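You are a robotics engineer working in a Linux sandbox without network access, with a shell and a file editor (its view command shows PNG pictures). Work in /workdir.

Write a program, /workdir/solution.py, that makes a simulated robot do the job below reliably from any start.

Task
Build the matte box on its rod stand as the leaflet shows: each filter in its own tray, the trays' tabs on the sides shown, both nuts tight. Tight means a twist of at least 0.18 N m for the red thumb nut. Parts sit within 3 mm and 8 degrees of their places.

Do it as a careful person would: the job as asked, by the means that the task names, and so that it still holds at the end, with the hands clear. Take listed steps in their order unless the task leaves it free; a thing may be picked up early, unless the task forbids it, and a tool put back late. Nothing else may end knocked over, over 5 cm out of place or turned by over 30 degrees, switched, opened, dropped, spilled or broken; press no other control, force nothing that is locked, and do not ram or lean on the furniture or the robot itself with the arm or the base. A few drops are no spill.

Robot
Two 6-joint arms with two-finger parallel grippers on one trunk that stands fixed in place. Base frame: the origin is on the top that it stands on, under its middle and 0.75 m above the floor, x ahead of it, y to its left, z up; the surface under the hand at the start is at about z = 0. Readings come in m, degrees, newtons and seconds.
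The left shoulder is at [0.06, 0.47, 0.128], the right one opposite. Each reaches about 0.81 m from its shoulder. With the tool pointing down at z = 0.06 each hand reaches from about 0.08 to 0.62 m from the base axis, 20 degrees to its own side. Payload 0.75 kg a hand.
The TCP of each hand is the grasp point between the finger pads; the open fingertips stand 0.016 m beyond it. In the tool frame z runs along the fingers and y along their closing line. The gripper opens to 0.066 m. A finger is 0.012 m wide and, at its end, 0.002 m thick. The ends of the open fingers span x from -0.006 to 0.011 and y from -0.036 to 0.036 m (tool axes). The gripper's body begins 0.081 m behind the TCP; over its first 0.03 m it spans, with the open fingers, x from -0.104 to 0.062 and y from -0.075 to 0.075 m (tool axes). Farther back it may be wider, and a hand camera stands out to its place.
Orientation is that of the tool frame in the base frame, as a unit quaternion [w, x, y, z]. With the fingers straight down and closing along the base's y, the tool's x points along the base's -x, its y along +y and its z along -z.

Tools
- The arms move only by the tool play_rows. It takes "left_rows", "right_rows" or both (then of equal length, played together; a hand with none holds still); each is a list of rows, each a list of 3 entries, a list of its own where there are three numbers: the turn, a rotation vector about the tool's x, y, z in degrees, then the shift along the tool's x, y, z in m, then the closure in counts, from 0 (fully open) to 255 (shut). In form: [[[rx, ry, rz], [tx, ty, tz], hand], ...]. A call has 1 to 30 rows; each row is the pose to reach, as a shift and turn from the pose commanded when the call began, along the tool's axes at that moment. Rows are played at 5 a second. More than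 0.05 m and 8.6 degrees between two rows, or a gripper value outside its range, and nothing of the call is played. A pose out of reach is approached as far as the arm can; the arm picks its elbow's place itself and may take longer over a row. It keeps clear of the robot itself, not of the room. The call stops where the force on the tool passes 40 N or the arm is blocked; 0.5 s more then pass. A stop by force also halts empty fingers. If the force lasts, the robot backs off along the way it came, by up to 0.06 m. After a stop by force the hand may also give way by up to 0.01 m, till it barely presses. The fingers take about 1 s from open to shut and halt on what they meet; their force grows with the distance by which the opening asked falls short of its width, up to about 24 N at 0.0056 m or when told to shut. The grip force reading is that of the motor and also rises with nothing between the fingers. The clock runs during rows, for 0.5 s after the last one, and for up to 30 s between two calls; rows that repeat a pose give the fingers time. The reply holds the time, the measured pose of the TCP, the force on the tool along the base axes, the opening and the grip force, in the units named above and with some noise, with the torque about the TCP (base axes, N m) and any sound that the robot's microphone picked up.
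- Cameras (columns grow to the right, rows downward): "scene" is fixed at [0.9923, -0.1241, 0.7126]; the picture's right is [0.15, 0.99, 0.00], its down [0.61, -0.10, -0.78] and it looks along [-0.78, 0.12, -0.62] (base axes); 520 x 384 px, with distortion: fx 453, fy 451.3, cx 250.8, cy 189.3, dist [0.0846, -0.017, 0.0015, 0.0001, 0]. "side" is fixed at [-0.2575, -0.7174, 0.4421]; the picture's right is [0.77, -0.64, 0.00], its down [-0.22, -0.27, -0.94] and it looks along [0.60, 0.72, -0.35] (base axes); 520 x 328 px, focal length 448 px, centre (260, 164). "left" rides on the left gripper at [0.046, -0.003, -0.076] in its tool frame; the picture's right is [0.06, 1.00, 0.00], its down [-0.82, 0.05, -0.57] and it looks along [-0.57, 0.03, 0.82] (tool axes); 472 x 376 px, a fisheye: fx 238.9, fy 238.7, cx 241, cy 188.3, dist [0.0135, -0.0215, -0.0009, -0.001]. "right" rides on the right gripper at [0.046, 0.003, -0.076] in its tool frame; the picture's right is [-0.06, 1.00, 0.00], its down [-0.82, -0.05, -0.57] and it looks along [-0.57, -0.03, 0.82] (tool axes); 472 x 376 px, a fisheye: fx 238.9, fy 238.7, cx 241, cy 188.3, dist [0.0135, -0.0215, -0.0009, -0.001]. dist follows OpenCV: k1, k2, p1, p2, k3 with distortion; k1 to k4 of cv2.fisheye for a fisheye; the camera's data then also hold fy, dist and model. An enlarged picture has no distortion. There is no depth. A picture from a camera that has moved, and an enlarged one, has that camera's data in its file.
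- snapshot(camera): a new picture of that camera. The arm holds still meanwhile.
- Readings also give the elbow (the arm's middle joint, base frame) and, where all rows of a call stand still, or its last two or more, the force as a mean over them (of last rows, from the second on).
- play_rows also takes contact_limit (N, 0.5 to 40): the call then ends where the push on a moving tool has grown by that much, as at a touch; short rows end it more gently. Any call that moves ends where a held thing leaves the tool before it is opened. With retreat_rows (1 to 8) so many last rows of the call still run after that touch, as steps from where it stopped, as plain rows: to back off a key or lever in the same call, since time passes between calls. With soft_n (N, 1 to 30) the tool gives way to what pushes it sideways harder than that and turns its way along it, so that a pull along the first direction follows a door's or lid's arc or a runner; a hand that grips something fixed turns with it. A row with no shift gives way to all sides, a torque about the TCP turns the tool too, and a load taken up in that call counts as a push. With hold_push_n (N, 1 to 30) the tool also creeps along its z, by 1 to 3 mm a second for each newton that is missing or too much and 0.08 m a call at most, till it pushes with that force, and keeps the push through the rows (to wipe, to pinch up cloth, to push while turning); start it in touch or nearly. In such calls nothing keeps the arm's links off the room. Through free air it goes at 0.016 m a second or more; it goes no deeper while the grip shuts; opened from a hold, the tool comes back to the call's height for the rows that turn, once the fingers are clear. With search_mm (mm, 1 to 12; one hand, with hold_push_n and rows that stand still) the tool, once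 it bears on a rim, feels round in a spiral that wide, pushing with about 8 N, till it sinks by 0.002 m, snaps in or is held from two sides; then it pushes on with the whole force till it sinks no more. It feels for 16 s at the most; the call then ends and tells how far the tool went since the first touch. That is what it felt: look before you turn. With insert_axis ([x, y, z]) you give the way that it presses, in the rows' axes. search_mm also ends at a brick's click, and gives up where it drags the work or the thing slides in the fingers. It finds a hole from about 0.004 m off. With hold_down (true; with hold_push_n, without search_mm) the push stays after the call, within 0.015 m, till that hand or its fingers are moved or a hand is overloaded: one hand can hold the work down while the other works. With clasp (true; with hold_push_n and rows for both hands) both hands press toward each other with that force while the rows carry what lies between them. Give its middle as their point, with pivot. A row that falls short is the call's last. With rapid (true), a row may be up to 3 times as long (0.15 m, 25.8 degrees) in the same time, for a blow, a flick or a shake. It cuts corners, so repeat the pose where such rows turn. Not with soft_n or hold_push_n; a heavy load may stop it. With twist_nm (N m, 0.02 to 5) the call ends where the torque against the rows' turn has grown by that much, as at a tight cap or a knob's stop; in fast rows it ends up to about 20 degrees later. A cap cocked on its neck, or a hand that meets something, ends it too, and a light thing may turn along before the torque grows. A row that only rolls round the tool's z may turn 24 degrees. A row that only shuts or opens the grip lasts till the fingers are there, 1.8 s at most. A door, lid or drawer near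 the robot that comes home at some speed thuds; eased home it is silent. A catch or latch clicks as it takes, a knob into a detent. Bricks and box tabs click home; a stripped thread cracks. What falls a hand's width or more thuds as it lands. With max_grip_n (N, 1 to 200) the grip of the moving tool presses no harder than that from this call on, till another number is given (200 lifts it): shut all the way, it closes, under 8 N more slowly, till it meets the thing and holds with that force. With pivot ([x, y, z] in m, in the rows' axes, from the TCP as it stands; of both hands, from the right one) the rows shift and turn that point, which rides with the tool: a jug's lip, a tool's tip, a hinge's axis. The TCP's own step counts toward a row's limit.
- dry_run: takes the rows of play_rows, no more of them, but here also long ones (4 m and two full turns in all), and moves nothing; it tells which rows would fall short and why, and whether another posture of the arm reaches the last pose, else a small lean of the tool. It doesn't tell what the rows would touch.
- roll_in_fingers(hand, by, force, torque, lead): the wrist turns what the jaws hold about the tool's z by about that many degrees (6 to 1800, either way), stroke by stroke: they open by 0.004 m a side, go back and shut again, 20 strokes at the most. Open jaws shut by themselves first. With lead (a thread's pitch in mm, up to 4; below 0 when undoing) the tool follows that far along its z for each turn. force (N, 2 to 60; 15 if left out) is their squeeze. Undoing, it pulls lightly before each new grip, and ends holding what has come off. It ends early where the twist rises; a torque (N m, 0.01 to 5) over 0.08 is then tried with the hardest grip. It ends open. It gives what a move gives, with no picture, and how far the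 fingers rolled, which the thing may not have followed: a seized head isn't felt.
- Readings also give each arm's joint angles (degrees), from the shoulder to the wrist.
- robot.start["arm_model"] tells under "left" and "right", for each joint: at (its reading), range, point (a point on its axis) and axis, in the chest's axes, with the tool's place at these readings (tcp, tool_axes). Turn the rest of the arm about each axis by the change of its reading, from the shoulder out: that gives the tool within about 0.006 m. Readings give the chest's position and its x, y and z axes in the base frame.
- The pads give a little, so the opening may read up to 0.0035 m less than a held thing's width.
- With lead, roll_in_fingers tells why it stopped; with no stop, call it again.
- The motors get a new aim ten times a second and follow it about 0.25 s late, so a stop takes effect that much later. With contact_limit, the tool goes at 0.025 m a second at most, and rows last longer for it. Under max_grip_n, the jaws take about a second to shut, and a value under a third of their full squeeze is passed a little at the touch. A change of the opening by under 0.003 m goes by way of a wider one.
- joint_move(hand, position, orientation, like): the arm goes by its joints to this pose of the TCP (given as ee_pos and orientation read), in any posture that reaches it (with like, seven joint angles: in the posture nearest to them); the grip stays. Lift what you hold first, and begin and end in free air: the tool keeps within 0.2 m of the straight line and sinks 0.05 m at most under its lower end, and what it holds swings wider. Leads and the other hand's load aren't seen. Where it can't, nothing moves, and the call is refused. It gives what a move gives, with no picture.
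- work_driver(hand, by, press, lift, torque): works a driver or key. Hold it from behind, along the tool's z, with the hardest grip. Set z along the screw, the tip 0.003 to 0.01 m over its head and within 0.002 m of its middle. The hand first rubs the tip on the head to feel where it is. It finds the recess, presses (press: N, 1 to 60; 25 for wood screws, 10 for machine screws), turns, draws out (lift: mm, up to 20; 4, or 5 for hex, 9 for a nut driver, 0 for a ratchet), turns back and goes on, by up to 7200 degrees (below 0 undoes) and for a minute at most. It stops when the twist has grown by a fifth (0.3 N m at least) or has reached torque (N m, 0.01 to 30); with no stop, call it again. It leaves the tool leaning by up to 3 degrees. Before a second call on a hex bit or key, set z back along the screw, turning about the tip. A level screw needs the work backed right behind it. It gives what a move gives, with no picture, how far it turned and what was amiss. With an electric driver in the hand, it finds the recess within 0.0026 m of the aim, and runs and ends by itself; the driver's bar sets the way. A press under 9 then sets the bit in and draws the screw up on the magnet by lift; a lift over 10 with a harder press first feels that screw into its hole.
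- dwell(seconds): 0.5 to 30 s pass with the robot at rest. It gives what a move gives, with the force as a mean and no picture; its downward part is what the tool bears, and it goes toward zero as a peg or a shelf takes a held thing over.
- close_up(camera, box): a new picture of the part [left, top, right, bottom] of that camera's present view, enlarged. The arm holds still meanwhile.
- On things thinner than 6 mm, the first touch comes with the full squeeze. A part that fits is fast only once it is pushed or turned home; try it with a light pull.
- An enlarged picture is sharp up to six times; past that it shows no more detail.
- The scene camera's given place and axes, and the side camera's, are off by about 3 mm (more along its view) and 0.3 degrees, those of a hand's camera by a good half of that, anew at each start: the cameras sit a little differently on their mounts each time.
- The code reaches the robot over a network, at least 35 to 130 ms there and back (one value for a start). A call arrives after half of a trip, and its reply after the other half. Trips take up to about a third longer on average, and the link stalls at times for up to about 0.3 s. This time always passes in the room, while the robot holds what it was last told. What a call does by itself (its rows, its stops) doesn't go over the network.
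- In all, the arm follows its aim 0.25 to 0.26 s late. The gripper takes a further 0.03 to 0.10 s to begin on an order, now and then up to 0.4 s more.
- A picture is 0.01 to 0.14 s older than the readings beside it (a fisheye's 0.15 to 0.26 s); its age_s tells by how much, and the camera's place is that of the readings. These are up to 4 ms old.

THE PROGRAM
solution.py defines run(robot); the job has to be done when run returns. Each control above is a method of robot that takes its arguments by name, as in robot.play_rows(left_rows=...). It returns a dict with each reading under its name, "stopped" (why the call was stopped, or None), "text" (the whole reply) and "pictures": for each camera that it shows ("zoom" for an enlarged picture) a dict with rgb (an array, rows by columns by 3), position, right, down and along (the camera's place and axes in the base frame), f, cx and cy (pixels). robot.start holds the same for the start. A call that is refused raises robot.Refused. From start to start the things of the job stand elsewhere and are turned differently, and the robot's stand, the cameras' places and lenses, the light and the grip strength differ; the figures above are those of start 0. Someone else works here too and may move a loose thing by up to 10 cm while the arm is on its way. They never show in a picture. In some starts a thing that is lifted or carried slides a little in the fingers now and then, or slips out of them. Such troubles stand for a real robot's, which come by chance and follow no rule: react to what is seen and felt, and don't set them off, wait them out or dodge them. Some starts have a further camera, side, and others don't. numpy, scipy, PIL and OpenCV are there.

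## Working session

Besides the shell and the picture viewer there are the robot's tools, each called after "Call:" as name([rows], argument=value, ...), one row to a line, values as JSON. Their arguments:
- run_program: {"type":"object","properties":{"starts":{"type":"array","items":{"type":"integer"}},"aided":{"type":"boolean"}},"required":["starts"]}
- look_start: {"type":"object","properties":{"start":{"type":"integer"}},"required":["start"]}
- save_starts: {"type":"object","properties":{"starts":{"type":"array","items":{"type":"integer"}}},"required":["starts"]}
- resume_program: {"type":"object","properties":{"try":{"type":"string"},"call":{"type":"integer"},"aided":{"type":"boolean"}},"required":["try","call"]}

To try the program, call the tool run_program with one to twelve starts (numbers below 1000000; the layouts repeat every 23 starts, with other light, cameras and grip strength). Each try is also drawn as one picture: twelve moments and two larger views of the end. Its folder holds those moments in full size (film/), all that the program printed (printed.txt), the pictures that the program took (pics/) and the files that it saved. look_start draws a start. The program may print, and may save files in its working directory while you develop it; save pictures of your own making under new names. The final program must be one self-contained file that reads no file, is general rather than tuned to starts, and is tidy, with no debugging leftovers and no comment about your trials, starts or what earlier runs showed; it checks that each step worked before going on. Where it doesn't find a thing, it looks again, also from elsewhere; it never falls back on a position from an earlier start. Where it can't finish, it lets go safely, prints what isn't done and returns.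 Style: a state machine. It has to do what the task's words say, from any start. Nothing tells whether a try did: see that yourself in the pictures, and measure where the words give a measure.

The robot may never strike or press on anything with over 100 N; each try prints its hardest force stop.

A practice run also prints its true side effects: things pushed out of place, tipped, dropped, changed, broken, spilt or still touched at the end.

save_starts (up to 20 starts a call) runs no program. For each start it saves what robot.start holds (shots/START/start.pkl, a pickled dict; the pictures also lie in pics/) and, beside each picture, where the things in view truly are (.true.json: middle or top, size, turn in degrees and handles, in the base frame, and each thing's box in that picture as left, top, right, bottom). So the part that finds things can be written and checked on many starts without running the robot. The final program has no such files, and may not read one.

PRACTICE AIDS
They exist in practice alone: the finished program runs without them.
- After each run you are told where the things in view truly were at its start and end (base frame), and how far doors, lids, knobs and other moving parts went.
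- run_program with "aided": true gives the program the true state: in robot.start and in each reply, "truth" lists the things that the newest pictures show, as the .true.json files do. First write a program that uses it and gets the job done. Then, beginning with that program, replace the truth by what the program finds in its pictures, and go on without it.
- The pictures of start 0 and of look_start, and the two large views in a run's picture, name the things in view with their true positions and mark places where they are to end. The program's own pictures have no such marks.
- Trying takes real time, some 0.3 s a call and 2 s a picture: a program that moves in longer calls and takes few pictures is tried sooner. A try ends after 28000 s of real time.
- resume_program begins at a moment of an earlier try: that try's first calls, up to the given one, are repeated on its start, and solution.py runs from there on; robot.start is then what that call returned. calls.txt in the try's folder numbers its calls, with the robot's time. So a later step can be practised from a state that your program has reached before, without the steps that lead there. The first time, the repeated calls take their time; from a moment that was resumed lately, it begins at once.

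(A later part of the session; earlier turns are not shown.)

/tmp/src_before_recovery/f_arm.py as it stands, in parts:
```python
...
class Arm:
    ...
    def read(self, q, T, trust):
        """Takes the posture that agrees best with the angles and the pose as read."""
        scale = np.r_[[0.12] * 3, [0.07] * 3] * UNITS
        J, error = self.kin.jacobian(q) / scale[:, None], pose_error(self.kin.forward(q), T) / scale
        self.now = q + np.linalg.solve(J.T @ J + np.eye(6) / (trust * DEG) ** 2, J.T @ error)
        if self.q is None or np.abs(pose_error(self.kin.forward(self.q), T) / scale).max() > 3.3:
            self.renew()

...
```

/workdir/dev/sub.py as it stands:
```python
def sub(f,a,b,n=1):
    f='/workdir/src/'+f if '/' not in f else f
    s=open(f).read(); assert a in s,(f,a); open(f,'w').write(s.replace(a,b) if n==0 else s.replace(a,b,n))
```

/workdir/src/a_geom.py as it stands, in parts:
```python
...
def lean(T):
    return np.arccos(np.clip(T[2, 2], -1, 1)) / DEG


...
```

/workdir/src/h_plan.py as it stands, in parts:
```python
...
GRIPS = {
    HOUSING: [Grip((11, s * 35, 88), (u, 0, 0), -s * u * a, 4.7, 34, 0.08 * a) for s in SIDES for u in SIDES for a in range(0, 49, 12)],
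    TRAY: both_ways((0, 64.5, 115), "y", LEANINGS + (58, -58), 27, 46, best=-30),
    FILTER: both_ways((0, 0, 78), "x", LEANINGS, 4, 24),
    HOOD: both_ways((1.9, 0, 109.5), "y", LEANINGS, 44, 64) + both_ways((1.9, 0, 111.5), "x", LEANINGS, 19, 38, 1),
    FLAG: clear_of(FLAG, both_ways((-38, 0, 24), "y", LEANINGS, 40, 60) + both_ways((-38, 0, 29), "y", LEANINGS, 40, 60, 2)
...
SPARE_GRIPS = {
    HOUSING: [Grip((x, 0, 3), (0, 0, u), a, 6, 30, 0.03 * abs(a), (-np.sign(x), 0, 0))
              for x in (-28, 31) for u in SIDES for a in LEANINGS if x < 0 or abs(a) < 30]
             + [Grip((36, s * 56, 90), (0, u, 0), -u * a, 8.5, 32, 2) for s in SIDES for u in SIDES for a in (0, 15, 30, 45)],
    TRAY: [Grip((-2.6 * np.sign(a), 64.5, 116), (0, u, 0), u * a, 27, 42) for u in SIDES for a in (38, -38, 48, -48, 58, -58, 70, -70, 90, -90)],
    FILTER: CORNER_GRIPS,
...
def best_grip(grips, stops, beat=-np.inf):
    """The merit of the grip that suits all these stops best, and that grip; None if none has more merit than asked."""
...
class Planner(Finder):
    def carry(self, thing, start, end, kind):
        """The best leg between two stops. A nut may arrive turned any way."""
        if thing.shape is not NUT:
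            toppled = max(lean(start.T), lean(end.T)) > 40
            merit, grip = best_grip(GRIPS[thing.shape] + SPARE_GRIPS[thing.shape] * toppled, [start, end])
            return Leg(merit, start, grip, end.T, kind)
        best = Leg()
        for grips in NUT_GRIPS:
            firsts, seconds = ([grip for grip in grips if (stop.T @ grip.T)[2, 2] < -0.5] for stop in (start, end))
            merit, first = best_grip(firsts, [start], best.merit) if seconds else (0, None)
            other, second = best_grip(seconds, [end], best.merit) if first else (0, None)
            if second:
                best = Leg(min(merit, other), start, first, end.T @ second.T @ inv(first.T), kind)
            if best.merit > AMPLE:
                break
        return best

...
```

```bash
cd /workdir && cat dev/b.py dev/sim.py dev/t_watch.py dev/sub.py; sed -n 1,110p dev/run.py
```

```text
exec(open('/workdir/dev/run.py').read())
import io
G=globals()
def _names():
    d={}
    for k,v in G.items():
        if (isinstance(v,type) and v.__module__==Builder.__module__) or isinstance(v,Shape): d.setdefault(id(v),k)
    return d
class Pk(pickle.Pickler):
    def persistent_id(s,o):
        if isinstance(o,Spy): return 'spy'
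        if isinstance(o,State): return 'State.'+o.name
        if isinstance(o,Grip): return None
        return s.names.get(id(o)) if isinstance(o,(type,Shape)) else None
class Un(pickle.Unpickler):
    def persistent_load(s,p): return s.spy if p=='spy' else eval(p,G)
def save_ck(w):
    with open('ck%04d.pkl'%w.robot.n,'wb') as f:
        p=Pk(f); p.names=_names(); p.dump(w)
def load_ck(path,spy):
    u=Un(open(path,'rb')); u.spy=spy; return u.load()
def ck(n,s,call,spy=None): return load_ck('/workdir/runs/%03d_start%d/ck%04d.pkl'%(n,s,call),spy)
NAMES={'housing':'filter housing','hood':'lens hood','flag':'top flag','blue tray':'blue filter tray','yellow tray':'yellow filter tray','grey filter':'grey square filter','orange filter':'orange square filter'}
def true_of(thing):
    t=W.robot.truth
    if 'matte box kit board' not in t or thing.link is None: return ''
    b=np.array(t['matte box kit board']['centre'])*(1,1,0)+(0,0,.011)
    c=[t[n] for n in ([NAMES[thing.name]] if thing.name in NAMES else ['red thumb nut','red thumb nut2']) if n in t]
    if not c: return ''
    c=min(c,key=lambda c:np.linalg.norm(c['centre']-b-thing.middle))
    return 'TRUE-BELIEF %s yaw %s tilt %s'%(np.round((c['centre']-b-thing.middle)/MM,1),c['yaw'],c['tilt'])
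def pz(T): return '(%.1f %.1f %.1f h%.0f l%.1f)'%(*(T[:3,3]/MM),heading(T),lean(T))
STOP=lambda w:False
TIGHT=False
def which(w):
    for n in range(40):
        s=pickle.load(open('/workdir/shots/%d/start.pkl'%n,'rb'))
        if np.abs(np.array(s['left_ee_pos'])-w.robot.start['left_ee_pos']).max()<0.001 and np.abs(np.array(s['right_ee_pos'])-w.robot.start['right_ee_pos']).max()<0.001: return n
def skip(w,*things): w.todo=[s for s in w.todo if s.thing not in things]
class Halt(BaseException): pass
SAVE=True; T00=time.time()
def note(*a):
    k=a[0]; n='#%d'%W.robot.n
    if k=='state':
        w=a[1]; save_ck(w); log('==',w.state.name,w.todo[0].thing.name if w.todo else '',n,'t %.0f real %.0f cpu %.0f'%(w.reply.get('time',0),time.time()-T00,time.process_time()))
        if STOP(w): raise Halt
    elif k=='orient':
        p,f=a[1:]; p.quality=(round(float(f.merit()),2),f.support()[1])
        if W.state.name=='CALIBRATE' or (not p.sure and p.quality[1]>40): keep(p,'orient',SAVE); log('   orient',n,p.arm.name,'pic',len(SHOTS)-1,p.quality,'moved',pose_error(p.tool.expected,p.tool.T)/UNITS)
    elif k=='scan': keep(a[1],'scan',False); log('   scan',n,a[1].arm.name,'pic',len(SHOTS)-1,a[1].quality)
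    elif k=='candidate': pass
    elif k=='coarse': EXTRA['coarse']=a[1].merit(a[2],1.22)
    elif k=='found':
        t,m,T=a[1:]; log('   found',t.name,m,pz(T) if T is not None else None,true_of(Thing(t.name,t.shape,T)))
    elif k=='nut':
        t,p,link,found=a[1:]; link.T=t.T; keep(p,'nut zoom',SAVE); log('   nut',n,'pic',len(SHOTS)-1,pz(t.T),' '.join('%.2f/%d'%(m,lean(T)) for m,T in sorted(found,key=lambda i:-i[0])[:7]),'flip %.2f'%found[1][0],true_of(t))
    elif k=='leg':
        l=a[1]; log('   leg',l.thing.name,l.kind,l.arm.name,'lean',l.grip.leaning,'merit %.1f'%l.merit,'goal',pz(l.goal),'then lean %d'%l.then.grip.leaning if l.then else '')
    elif k=='check': log('   check',a[1].name,a[2],pz(a[1].T),true_of(a[1]))
    elif k=='measure':
        _,t,fit,pics,host=a; k0=len(SHOTS)
        for p in pics: keep(p,t.name+(' zoom' if p.model is None else ''),SAVE)
        sd=fit.spread(t.link) if t.link in fit.columns else np.zeros(6)
        log('   measure',t.name,n,'pics %d-%d'%(k0,len(SHOTS)-1),' '.join('%s%.2f/%d'%(p.arm.name[0],*p.quality) for p in pics if p.model),'merit %.2f>%.2f'%(EXTRA['coarse'],fit.merit(t.link,1.5)),'moved',np.round(tw(inv(t.link.expected)@t.link.T),1),'sd %.2f %.2f'%(sd[:3].max(),sd[3:].max()),
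            'host %s'%np.round(tw(inv(host.link.expected)@host.link.T),1) if host else '',true_of(t) if not t.holder else '')
    elif k=='nut height': log('   nut height',n,'%.1f'%a[1],'housing',pz(a[2].T),'h %.2f'%heading(a[2].T),true_of(a[2]),'nut',true_of(W.seat.thing))
    elif k=='tighten':
        sw=a[4]; r=W.reply; y=''
        if TIGHT: W.call('snapshot',camera=sw.arm.name); y=true_of(W.seat.thing)
        log('   tighten',n,a[1],'twist %.2f push %.1f'%(a[2],a[3]),'w',r[sw.arm.name+'_width'],r[sw.arm.name+'_grip_force'],'nut in tool',(apply(inv(sw.arm.T)@W.seat.T,(0,0,.009))-PINCH)/MM,y)
    else: log('  ',k,n,*a[1:])
def build(resume=None,stop=None,patch=None):
    def run(robot):
        global W,STOP
        spy=Spy(robot)
        if resume:
            W=ck(*resume,spy); spy.n=resume[2]
        else: W=Builder(spy)
        if stop: STOP=stop
        try:
            if patch: patch(W)
            W.run()
        except Halt: pass
        except Exception: log(traceback.format_exc()); print(traceback.format_exc()[-500:])
        log('END real %.0f s, robot %.0f s, calls %d'%(time.time()-T00,W.reply.get('time',0),spy.n))
        pickle.dump(dict(shots=SHOTS,calls=spy.calls,start=spy.start,extra=EXTRA),open('recs.pkl','wb'))
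    return run
exec(open('/workdir/dev/run.py').read())
class FakeRobot:
    def __init__(s,n): s.start=pickle.load(open(f'/workdir/shots/{n}/start.pkl','rb'))
def fake(n,cls=None):
    w=(cls or World)(FakeRobot(n)); t=truth(n); b=t['matte box kit board']['centre']; B=shift(b[0],b[1],0.011)
    w.rebase(inv(B)); w.B=B
    for th,nm in((w.housing,'filter housing'),(w.hood,'lens hood'),(w.flag,'top flag'),(w.nuts[0],'red thumb nut'),(w.nuts[1],'red thumb nut2')):
        if nm in t: th.put(inv(B)@tpose(t[nm]))
    return w
exec(open('/workdir/dev/sim.py').read())
def d(l): return '--' if l.grip is None else '%s%s%+d:%.0f'%(l.arm.name[0],'' if l.kind=='fit' else '>'+l.kind[0],l.grip.leaning,l.merit)
for n in eval(sys.argv[1]):
    w=fake(n,Hands); t0=time.time(); out=[]
    if 'top flag' in truth(n): w.flag.put(lying(FLAG,turn('z',heading(w.flag.T))@turn('y',truth(n)['top flag']['tilt']),*apply(w.flag.T,[0,0,.024])[:2]))
    for t in w.nuts: t.put(lying(NUT,np.eye(4),*t.T[:2,3]))
    for seat in seats_of(w):
        s=seat.thing.name[:3]+' '
        for k in range(3):
            l=w.plan(seat); s+=d(l)
            if l.kind!='rest': break
            seat.thing.put(l.goal)
        if l.then: l=l.then; s+=d(l)
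        if l.grip:
            seat.turn_to(l.goal); arm=l.arm; G=inv(l.goal)@l.goal@l.grip.T
            T=seat.above(seat.entry+0.022,seat.aside); arm.now=arm.q=arm.posture_for(T@l.grip.T); seat.thing.put(T,arm); arm.width=l.grip.thickness
            if w.lookout(seat,w.other(arm)) is None: s+=' BLIND'
            arm.now=arm.q=arm.home
        out.append(s); seat.thing.put(seat.T)
    print(n,(w.B[:2,3]*1000).astype(int),'|'.join(out),flush=True)
def sub(f,a,b,n=1):
    f='/workdir/src/'+f if '/' not in f else f
    s=open(f).read(); assert a in s,(f,a); open(f,'w').write(s.replace(a,b) if n==0 else s.replace(a,b,n))
exec(open('/workdir/dev/cal2.py').read())
import time,traceback
def log(*a):
    with open('log.txt','a') as f: print(*[np.round(x,2) if isinstance(x,(np.ndarray,float,np.floating)) else x for x in a],file=f)
class Spy:
    """numbers and logs the calls"""
    def __init__(s,r): s.r=r; s.start=r.start; s.Refused=r.Refused; s.n=0; s.calls=[]; s.truth={}; s.take(r.start)
    def take(s,rep):
        seen={}
        for t in rep.get('truth') or []: seen[t['name']+('2' if t['name'] in seen else '')]=t
        s.truth.update(seen)
    def __getattr__(s,name):
        def f(**kw):
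            rep=getattr(s.r,name)(**kw); s.n+=1; s.take(rep)
            if kw.get('camera') in('scene','side'): EXTRA.setdefault('fixed',[]).append((name,kw,rep['pictures']))
            s.calls.append((name,kw,{k:v for k,v in rep.items() if k not in('pictures',)}))
            for l in rep['text'].split('\n'):
                if any(x in l for x in('sound','heard','crack','click','thud')) and not l.startswith('truth'): log('   #',s.n,'SOUND',l[:150])
            if 'out of reach' in rep['text']: log('   #',s.n,'STOPPED short',[l[60:] for l in rep['text'].split('\n') if 'out of reach' in l])
            if rep.get('stopped'): log('   #',s.n,name,'STOPPED',rep['stopped'])
            return rep
        return f
SHOTS=[]; EXTRA={}
def keep(p,tag,save=True):
    if p is None: return
    SHOTS.append(dict(tag=tag,arm=p.arm.name,data=p.data,tool=p.tool.T.copy(),mount=p.arm.mount.T.copy(),width=p.arm.width,q=p.arm.now.copy(),
        quality=getattr(p,'quality',None),base=p.arm.base.copy(),offsets=p.arm.offsets.copy(),
        things={t.name:(t.holder.name if t.holder else None,t.T.copy()) for t in W.things}))
    if save: Image.fromarray(overlay(p,1.5 if p.model else 1.5,label=tag)).save('ov%03d.png'%(len(SHOTS)-1))
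def tboard(w,name):
    t=w.robot.truth; b=t['matte box kit board']['centre']
    return shift(-b[0],-b[1],-0.011)@tpose(t[name])
def harness(body):
    def run(robot):
        global W
        spy=Spy(robot); W=globals().get("Builder",Hands)(spy); t0=time.time()
        try: body(W)
        except Exception: log(traceback.format_exc()); print(traceback.format_exc()[-600:])
        log('END real %.0f s, robot %.0f s, calls %d'%(time.time()-t0,W.reply.get('time',0),spy.n))
        pickle.dump(dict(shots=SHOTS,calls=spy.calls,start=spy.start,extra=EXTRA),open('recs.pkl','wb'))
    return run
def begin(w):
    for a in w.arms: w.fit_mount(a)
    w.rebase(w.find_board()[0])
def true_things(w):
    for t,n in((w.housing,'filter housing'),(w.hood,'lens hood'),(w.flag,'top flag'),(w.nuts[0],'red thumb nut'),(w.nuts[1],'red thumb nut2')):
        if n in w.robot.truth: t.put(tboard(w,n))
def go(w,arm,q,tag=''):
    if q is None: log(tag,'no posture'); return False
    t0=time.time(); ok=w.travel(arm,q)
    log(tag,arm.name,'travel',ok,'dq',(arm.now-q)/DEG,'err',pose_error(arm.T,arm.pose_at(q))/UNITS,'%.1fs'%(time.time()-t0)); return ok
def orient(w,arm,tag,fitted=()):
    before=arm.tool.T.copy(); sp=arm.spread; p=w.orient(arm); keep(p,tag)
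    log('  orient',len(SHOTS)-1,tag,p.sure,p.quality,'spread',np.array(sp),'moved',pose_error(before,arm.tool.T)/UNITS,'offs',arm.offsets/DEG,'base',tw(inv(arm.base)))
    return p
def ball(P,r): return np.array(P)+r*np.vstack([np.eye(3),-np.eye(3)])
def photo(w,arm,P,az,dip,d,radii,tag,fitted=(),margin=0.02):
    wishes=[(az+da,dip+dd,d+e,ro) for e in(0,.03,.06) for dd in(0,8,16) for da in(0,-12,12) for ro in (0,)]
    if not go(w,arm,w.view_posture(arm,np.array(P),wishes,margin=margin),'%s %d %d'%(tag,az,dip)): return
    orient(w,arm,tag,fitted)
    for r in radii:
        P2,r=(r if isinstance(r,tuple) else (P,r))
        keep(w.close_up(arm,ball(P2,r),fitted),tag+' zoom')
def recs(n,s): return pickle.load(open('/workdir/runs/%03d_start%d/recs.pkl'%(n,s),'rb'))
def raw(sh,ks,scale=1.0,gamma=0.65,cols=4,out='/workdir/view/a.png'):
    ims=[]
    for k in ks:
        im=(255*(np.asarray(sh[k]['data']['rgb'])/255.)**gamma).astype(np.uint8); im=cv2.resize(im,None,fx=scale,fy=scale,interpolation=cv2.INTER_AREA)
        cv2.putText(im,'%d %s'%(k,sh[k]['tag']),(3,12),cv2.FONT_HERSHEY_SIMPLEX,0.42,(255,255,0),1,cv2.LINE_AA); ims.append(im)
    sheet(ims,out,cols)
def fixed_bodies():
    B=[Body(BOARD,[]),Body(STAND,[Link(on_board(-110,-5))])]
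    for y,a,s,r in((150,-90,TRAY,TRAY_RACK),(208,90,TRAY,TRAY_RACK),(262,-90,FILTER,FILTER_RACK),(312,-90,FILTER,FILTER_RACK)):
        B+=[Body(s,[Link(on_board(-160,y,a))]),Body(r,[Link(on_board(-160,y,a))])]
    return B
def mkpics(sh,ks,extra,spread=(2.5,0.5),fixed=True):
    links={}; out=[]
    for k in ks:
        s=sh[k]; j=k
        while sh[j]['tag'].endswith('zoom'): j-=1
        if j not in links: links[j]=Link(sh[j]['tool'],spread)
        l=links[j]; d=Link(inv(sh[j]['tool'])@s['tool']) if j!=k and gap(sh[j]['tool'],s['tool'])[0]<0.0 else Link(np.eye(4))
        fing=[Body(FINGERS[u],[l,Link(shift(0,u*s['width']/2,0))],False) for u in SIDES]
        p=Picture(s['data'],[l,d,Link(s['mount'])],(fixed_bodies() if fixed else [])+extra+fing); p.k=k; out.append(p)
    return out

def show(w,arm,tag=''):
    r=w.reply; n=arm.name
    log('  ',tag,'#',w.robot.n,'T',tw(arm.T)[:3],'w %.1f'%(arm.width*1000),'g',arm.squeeze,'F',r.get(n+'_mean force',r[n+'_ft_force']),'M',r[n+'_wrist_torque'],'t',r.get('time'))
def text(w): 
    t=w.reply['text']; log('   TEXT',' | '.join(l for l in t.split('\n') if not l.startswith(('left_','right_','chest','time'))))
PINCH=np.array([4.2,0,13])*MM
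def grasp(point,closing,approach):
    z,y=unit(approach),unit(closing); R=np.c_[np.cross(y,z),y,z]
    return pose(R,np.array(point)*MM-R@PINCH)
def locate(w,arm,thing,spread,tag='loc'):
    p=orient(w,arm,tag); T0=thing.T.copy()
    z=w.close_up(arm,apply(thing.T,thing.shape.points),[thing]); p.bodies=w.bodies([thing]); thing.link.trust(spread)
    Fit([p],(4,2.5,1.5),5); f=Fit([p,z],(10,6,3,1.5,1),7); w.learn(f); keep(z,tag+' zoom')
    log('  locate',thing.name,f.support(thing.shape),'moved',pose_error(T0,thing.T)/UNITS,'sd',f.spread(thing.link))
    thing.link.trust(None)
def note(*a):
    if a[0]=='measure':
        _,first,fit,pics=a; k0=len(SHOTS)
        for p in pics: keep(p,first.name+(' zoom' if p.model is None else ''))
        log('  measure',first.name,'#%d'%W.robot.n,'pics %d-%d'%(k0,len(SHOTS)-1),[p.quality for p in pics if p.model],'share %.2f'%fit.share,'moved',tw(inv(first.link.expected)@first.link.T),'sd',fit.spread(first.link) if first.link in fit.columns else None)
    else: log('  ',a[0],'#%d'%W.robot.n,*a[1:])
def verdict(w,thing,name):
    t=w.robot.truth.get(name); 
    if t: log('TRUTH',name,tw(tboard(w,name))[[0,1,2,5]],'tilt',t['tilt'],'believed',tw(thing.T))
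```

```bash
cd /workdir && sed -n 292,330p src/g_world.py; echo ------; sed -n 1,42p src/gg_find.py; echo -----; cat src/e_kin.py; cat dev/cal2.py | head -50
```

```text
        points = np.vstack([apply(inv(arm.mount.T) @ m.body.T, m.points[m.outline]) for m in marks])
        bins = direction_bins(np.vstack([m.project()[1][m.outline] for m in marks]))
        shifts = np.array(list(product(range(-5, 6), range(-5, 6), (-4, 0, 4)))) * MM
        u, v = np.round(picture.lens(points - shifts[:, None])).astype(int).transpose(2, 0, 1)
        arm.mount.T = arm.mount.T @ shift(*shifts[maps[bins, v, u].sum(1).argmax()])
        Fit([picture], (3, 2, 1, 1), 3)
        arm.mount.trust(None)

    def find_board(self):
        """The likely places of the robot in the board's frame, from the fixed cameras; the best first."""
        place, cameras = Link(np.eye(4)), [name for name in ("scene", "side") if name in self.robot.start["pictures"]]
        bodies = [Body(t.shape, [place, t.link], t.firm) for t in self.things]
        for arm in self.arms:
            bodies += [Body(shape, [Link(inv(arm.base) @ T)], False) for shape, T in arm.parts(arm.now, arm.width)]
        shots = [self.call("snapshot", camera=name)["pictures"][name] for name in cameras]
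        pictures = [Picture(data, [Link(camera_pose(data))], bodies) for data in shots]
        poses = [shift(x, y, -TABLE) @ turn("z", a) for x in (0.33, 0.48) for y in (-0.15, 0, 0.15) for a in range(-16, 17, 4)]
        guesses = []
        for T in distinct(search(pictures, place, poses, 0.16, 0.005, 4), BOARD, 0.045, 3):
            place.T = T
            place.trust(((20, 20, 1), (0.1, 0.1, 3)))
            guesses.append((Fit(pictures, (4, 2.5, 1.5)).support(width=1.8)[0], inv(place.T)))
        return [T for _, T in sorted(guesses, key=lambda guess: -guess[0])]

    def rebase(self, base):
        for arm in self.arms:
            arm.base, arm.offsets, arm.fixes, arm.last_fix = base, np.zeros(6), [], None
            arm.doubt = np.diag(np.r_[np.array([8, 8, 1, 0.1, 0.1, 0.5]) * UNITS, JOINT_SPREAD] ** 2)
            arm.renew()
------


# ---------------------------------------------------------------- finding the loose things

BENCH = (-0.33, 0.15, -0.43, 0.43)
FLAG_POSTURES = [turn("y", a) for a in (24, 35)]
NUT_POSTURES = [np.eye(4), turn("y", 180)] + [turn("z", a) @ turn("y", b) for b in (90, 55, 25) for a in range(0, 360, 45)]
ASKEW = [turn("y", b) @ turn("z", a) for b in range(22, 180, 22) for a in np.arange(0, 359, 360 / round(12 * np.sin(b * DEG)))]


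@cache
def resting(shape):
    """The turns in which a shape lies steady on level ground, the most upright first."""
    points = shape.points - shape.samples.mean(0)
    tips = [np.eye(4)] + [turn(axis, a) for axis in "xy" for a in (-12, 12)]
    turns = [swing_onto(down, -UP) for down in np.unique(ConvexHull(points).equations[:, :3].round(4), axis=0)]
    return sorted((R for R in turns if np.argmax([apply(tip @ R, points)[:, 2].min() for tip in tips]) == 0), key=lean)


def lying(shape, R, x, y):
    """The pose of a shape that is turned so and touches the ground with its middle over this place."""
    T = shift(x, y) @ R @ shift(*-shape.middle)
    points = apply(T, shape.samples)
    return shift(0, 0, (ground(points) - points[:, 2]).max()) @ T


def settled(shape, T, within=np.inf):
    """The pose put exactly on the ground if it is that near, and on a face if it nearly lies on one."""
    R = pose(T[:3, :3])
    for face in [np.eye(4)] + resting(shape) * (shape not in (NUT, FLAG)):
        up = R[:3, :3] @ face[2, :3]
        if up[2] > np.cos((6 if shape is NUT else 2.5) * DEG):
            R = swing_onto(up, UP) @ R
    level = lying(shape, R, *apply(T, shape.middle)[:2])
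    return level if abs(apply(level, shape.middle)[2] - apply(T, shape.middle)[2]) < within else T


def on_level(picture, uv, height):
    """Where the rays through these pixels meet a level plane."""
    rays, eye = picture.rays(uv), picture.T[:3, 3]
    return eye + rays * ((eye[2] - height) / np.maximum(-rays[:, 2:], 0.05))

-----
# ---------------------------------------------------------------- the arms' geometry

def rot_y(a):
    return np.array([[np.cos(a), 0, np.sin(a)], [0, 1, 0], [-np.sin(a), 0, np.cos(a)]])


def rot_z(a):
    return np.array([[np.cos(a), -np.sin(a), 0], [np.sin(a), np.cos(a), 0], [0, 0, 1]])


class Kinematics:
    """Six joints (radians): waist, shoulder, elbow, forearm roll, wrist pitch, wrist roll."""

    MOVING = [0, 1, 3, 4, 5, 6]

    def __init__(self, model, chest):
        points = np.array(model["point"]) + chest
        self.shoulder, elbow, wrist = points[1], points[3], points[5]
        self.upper = np.linalg.norm(elbow - self.shoulder)
        self.fore = np.linalg.norm(wrist - elbow)
        self.hand = np.linalg.norm(np.array(model["tcp"]) + chest - wrist)
        side = np.sign(model["axis"][0][2])
        self.signs = np.array([side, 1, 1, side, 1, side])
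        self.limits = np.sort(np.array(model["range"])[self.MOVING] * self.signs[:, None], axis=1) * DEG
        at = self.from_reading(model["at"])
        out = (elbow - self.shoulder) @ rot_z(at[0])
        self.crank = np.arctan2(out[0], out[2]) - at[1]

    def from_reading(self, angles):
        return np.array(angles, float)[self.MOVING] * self.signs * DEG

    def frames(self, q):
        """The elbow, the wrist, the joints' axes and the tool's pose."""
        waist = rot_z(q[0])
        forearm = waist @ rot_y(q[1] + q[2])
        rolled = forearm @ rot_z(q[3])
        R = rolled @ rot_y(q[4]) @ rot_z(q[5])
        elbow = self.shoulder + self.upper * (waist @ rot_y(q[1] + self.crank))[:, 2]
        wrist = elbow + self.fore * forearm[:, 2]
        axes = np.array([UP, waist[:, 1], waist[:, 1], forearm[:, 2], rolled[:, 1], R[:, 2]])
        return elbow, wrist, axes, pose(R, wrist + self.hand * R[:, 2])

    def forward(self, q):
        return self.frames(q)[3]

    def jacobian(self, q):
        """The tool's shift and turn (base axes) for a turn of each joint."""
        elbow, wrist, axes, T = self.frames(q)
        centres = np.array([self.shoulder, self.shoulder, elbow, wrist, wrist, wrist])
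        return np.vstack([np.cross(axes, T[:3, 3] - centres).T, axes.T])

    def inverse(self, T, near=None):
        """The joints for a pose, whatever their limits, or None where the arm is too short."""
        x, y, z = T[:3, 3] - self.hand * T[:3, 2] - self.shoulder
        reach2 = x * x + y * y + z * z
        bend = (reach2 - self.upper ** 2 - self.fore ** 2) / (2 * self.upper * self.fore)
        if abs(bend) > 1:
            return None
        bend = np.arccos(bend)
        upper = np.arctan2(np.hypot(x, y), z) - np.arctan2(self.fore * np.sin(bend), self.upper + self.fore * np.cos(bend))
        waist = np.arctan2(y, x)
        W = (rot_z(waist) @ rot_y(upper + bend)).T @ T[:3, :3]
        q = np.array([waist, upper - self.crank, bend + self.crank, np.arctan2(W[1, 2], W[0, 2]),
                      np.arccos(np.clip(W[2, 2], -1, 1)), np.arctan2(W[2, 1], -W[2, 0])])
        if near is not None:
            q = near + wrap((q - near) / DEG) * DEG
        return q

    def ease(self, q):
        """How far (degrees) a posture is from the joints' limits, the stretched arm and the straight wrist."""
        if q is None:
            return -90.0
        room = np.r_[q - self.limits[:, 0], self.limits[:, 1] - q, (q[2] - self.crank - 14 * DEG) / 2, q[4] - 15 * DEG]
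        return room.min() / DEG


exec(open('/workdir/dev/v.py').read())
def shapecal(pics,builder,p,fixed=(),widths=(6,4,3,2,1.5,1,1),sig=2.0,spacing=5,quiet=False):
    """pics: Pictures whose bodies carry .key ; builder(p)-> {key:Shape}"""
    names=[k for k in p if k not in fixed]; p=dict(p); p0=dict(p)
    def put(shapes):
        for q in pics:
            for b in q.bodies:
                if getattr(b,'key',None) in shapes: b.shape=shapes[b.key]
    for width in widths:
        shapes=builder(p); put(shapes)
        pert=[builder({**p,n:p[n]+0.01}) for n in names]
        def ends(sh,src):
            A=[];B=[]
            for k,i,j,s0,s1 in src:
                if k<0: a,b=np.array(sh.lines[int(i)])*MM
                else: a,b=sh.pieces[int(k)].points[[int(i),int(j)]]
                A.append(a+s0*(b-a));B.append(a+s1*(b-a))
            return np.array(A),np.array(B)
        D={}
        for key,sh in shapes.items():
            if not any(x.drawn for x in sh.pieces): continue
            src=sh.edges['source']; e0=ends(sh,src)
            D[key]=[[(x-y)/0.01 for x,y in zip(ends(s[key],src),e0)] for s in pert]
        links=[l for q in pics for ch in [q.chain]+[b.chain for b in q.bodies if b.fitted] for l in ch if l.weight is not None]
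        cols={l:6*k for k,l in enumerate(dict.fromkeys(links))}; n=6*len(cols); N=n+len(names)
        H=np.zeros((N,N)); g=np.zeros(N)
        for l,k in cols.items(): H[k:k+6,k:k+6]=l.weight; g[k:k+6]=l.weight@to_twist(inv(l.T)@l.expected)
        H[n:,n:]=np.eye(len(names))/sig**2; g[n:]=np.array([p0[k]-p[k] for k in names])/sig**2
        for m in marks_of(pics,spacing):
            m.scan(int(3*width)+1); off,sure=m.match(width); J=m.jacobian(cols,N)
            uv=m.picture.pixels(apply(m.body.T,m.points))
            for k,(dA,dB) in enumerate(D.get(getattr(m.body,'key',None),[])):
                dP=dA[m.index]*(1-m.part[:,None])+dB[m.index]*m.part[:,None]
                if np.abs(dP).max()>0: J[:,n+k]=((m.picture.pixels(apply(m.body.T,m.points+dP*0.01))-uv)*m.normal).sum(1)/0.01
            w=sure*np.where(m.outline,1,.4)/(1+.5*width)**2
            nz=np.flatnonzero(np.abs(J).sum(0)); Jn=J[:,nz]
            H[np.ix_(nz,nz)]+=Jn.T@(w[:,None]*Jn); g[nz]+=Jn.T@(w*off)
        C=np.linalg.inv(H); d=C@g
        for l,k in cols.items(): l.T=l.T@from_twist(d[k:k+6])
        for k,nm in enumerate(names): p[nm]+=d[n+k]
    put(builder(p))
    if not quiet: print(', '.join('%s=%.2f(%.2f)'%(nm,p[nm],C[n+k,n+k]**.5) for k,nm in enumerate(names)))
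    return p
def kb(key,shapes,chain,fitted=True):
    b=Body(shapes[key],chain,fitted); b.key=key; return b
def tw(T): return to_twist(T)/np.r_[[MM]*3,[DEG]*3]
def rpose(r,h):
    q=r[h+'_orientation']; return pose(Rotation.from_quat([q[1],q[2],q[3],q[0]]).as_matrix(),r[h+'_ee_pos'])
```

```bash
cd /workdir && python3 - <<'E'
exec(open('dev/sub.py').read())
sub('h_plan.py',"""            toppled = max(lean(start.T), lean(end.T)) > 40
            merit, grip = best_grip(GRIPS[thing.shape] + SPARE_GRIPS[thing.shape] * toppled, [start, end])""",
"""            spare = SPARE_GRIPS[thing.shape] if max(lean(start.T), lean(end.T)) > 40 else []
            merit, grip = best_grip(GRIPS[thing.shape] + spare, [start, end])""")
E
(time python3 dev/t_watch.py "range(0,23,2)") > /tmp/w0.txt 2>&1 &
(time python3 dev/t_watch.py "range(1,23,2)") > /tmp/w1.txt 2>&1; wait; cat /tmp/w0.txt /tmp/w1.txt
```

```text
0 [405 -70] hou l-48:5 BLIND|fir l+15:15|sec r+35:13|blu r-24:12|gre l>p-45:14r-12:0|yel r-36:13|ora l>p-45:14r-12:0|hoo r+0:15|fla r+0:15
2 [ 455 -120] hou l>r+48:5r>r-48:11r+0:15|fir r+15:14|sec r+35:13|blu r-24:15|gre l>p-45:14r-12:0|yel r-24:15|ora l>p-45:14r-12:0|hoo r+0:15|fla r+0:15
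4 [ 455 -120] hou l>r-36:10r-48:10|fir r+15:14|sec r+0:11|blu r-24:15|gre l>p-45:14r-12:0|yel r-24:15|ora l>p-45:14r-12:0|hoo r+0:15|fla r+0:15
6 [405 -70] hou l-48:5 BLIND|fir r+0:13|sec r+15:15|blu r-24:12|gre l>p-45:14r-12:0|yel r-36:13|ora l>p-45:14r-12:0|hoo r+0:15|fla r+0:13
8 [ 455 -120] hou l>r+48:11r+48:11|fir r+25:14|sec r+15:15|blu r-24:15|gre l>p-45:14r-12:0|yel r-24:15|ora l>p-45:14r-12:0|hoo r+0:15|fla r+0:15
10 [405 -70] hou l>r-36:12r+36:12|fir l+15:15|sec r+35:13|blu r-24:12|gre l>p-45:14r-12:0|yel r-36:13|ora l>p-45:14r-12:0|hoo r+0:15|fla r+0:15
12 [355 -70] hou l>r-36:12r+0:15|fir r+15:14|sec l+35:13|blu r-24:15|gre l>p-45:14r-12:0|yel l-36:11|ora l>p-45:14r-12:0|hoo r+0:15|fla r+12:12
14 [ 455 -120] hou l>r+48:5r>r-48:11r+0:15|fir r+15:14|sec r+15:15|blu r-24:15|gre l>p-45:14r-12:0|yel r-24:15|ora l>p-45:14r-12:0|hoo r+0:15|fla r+0:15
16 [455 -70] hou l>r-36:3r+0:15|fir l+15:14|sec r+35:12|blu r+36:10|gre l>p+45:13r-24:0|yel r-36:15|ora l>p-45:14r-12:0|hoo r+12:14|fla r+0:15
18 [405 -70] hou l>r+36:12r-24:13|fir l+15:15|sec r+15:14|blu r-24:12|gre l>p-45:14r-12:0|yel r-36:13|ora l>p-45:14r-12:0|hoo r+0:15|fla r+0:15
20 [355 -70] hou l>r-36:12r+0:15|fir l+15:15|sec r+15:15|blu r-24:15|gre l>p-45:14r-12:0|yel l-36:11|ora l>p-45:14r-12:0|hoo r+0:15|fla r+0:15
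22 [355 -70] hou l>r+36:12r+0:15|fir r+25:14|sec l+15:15|blu r-24:15|gre l>p-45:14r-12:0|yel l-36:11|ora l>p-45:14r-12:0|hoo r+0:15|fla r+0:15

real	0m40.478s
user	0m39.911s
sys	0m0.096s
1 [405 -70] hou l-48:5 BLIND|fir r>r+35:12l-25:11|sec l+25:13|blu r-24:12|gre l>p-45:14r-12:0|yel r-36:13|ora l>p-45:14r-12:0|hoo r+0:15|fla r+0:15
3 [355 -20] hou l-24:13 BLIND|fir --|sec r+0:13|blu l-36:15|gre l>p-45:13r+24:0|yel l-36:14|ora l>p+60:13r+24:0|hoo r+12:14|fla r+0:15
5 [355 -70] hou l>r-36:12r+0:15|fir r+25:14|sec l+15:15|blu r-24:15|gre l>p-45:14r-12:0|yel l-36:11|ora l>p-45:14r-12:0|hoo r+0:15|fla r+0:15
7 [355 -20] hou l-24:13 BLIND|fir l+25:12|sec r+0:13|blu l-36:15|gre l>p-45:13r+24:0|yel l-36:14|ora l>p+60:13r+24:0|hoo r-12:14|fla r+0:15
9 [ 455 -120] hou l>r+48:9r-24:10|fir r+15:14|sec l+25:14|blu r-24:15|gre l>p-45:14r-12:0|yel r-24:15|ora l>p-45:14r-12:0|hoo r+0:15|fla r+0:15
11 [405 -70] hou l-48:5 BLIND|fir l+15:15|sec r+15:15|blu r-24:12|gre l>p-45:14r-12:0|yel r-36:13|ora l>p-45:14r-12:0|hoo r+0:15|fla r+0:15
13 [405 -70] hou l>r-24:9r-24:13|fir l+15:15|sec l+15:15|blu r-24:13|gre l>p-45:14r-12:0|yel r-36:13|ora l>p-45:14r-12:0|hoo r+0:15|fla r+0:15
15 [405 -70] hou l-48:5 BLIND|fir r+0:13|sec r+15:15|blu r-24:12|gre l>p-45:14r-12:0|yel r-36:13|ora l>p-45:14r-12:0|hoo r+0:15|fla r+0:15
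17 [405 -70] hou l-48:5 BLIND|fir r+0:13|sec r+35:13|blu r-24:12|gre l>p-45:14r-12:0|yel r-36:13|ora l>p-45:14r-12:0|hoo r+0:15|fla r+0:15
19 [405 -70] hou l-48:5 BLIND|fir r+0:13|sec r+15:15|blu r-24:12|gre l>p-45:14r-12:0|yel r-36:13|ora l>p-45:14r-12:0|hoo r+0:15|fla r+0:15
21 [405 -70] hou l>r+24:12r+48:11|fir l+25:14|sec r+15:15|blu r-24:12|gre l>p-45:14r-12:0|yel r-36:13|ora l>p-45:14r-12:0|hoo r+0:15|fla r+0:15

real	1m6.481s
user	1m5.793s
sys	0m0.091s
```

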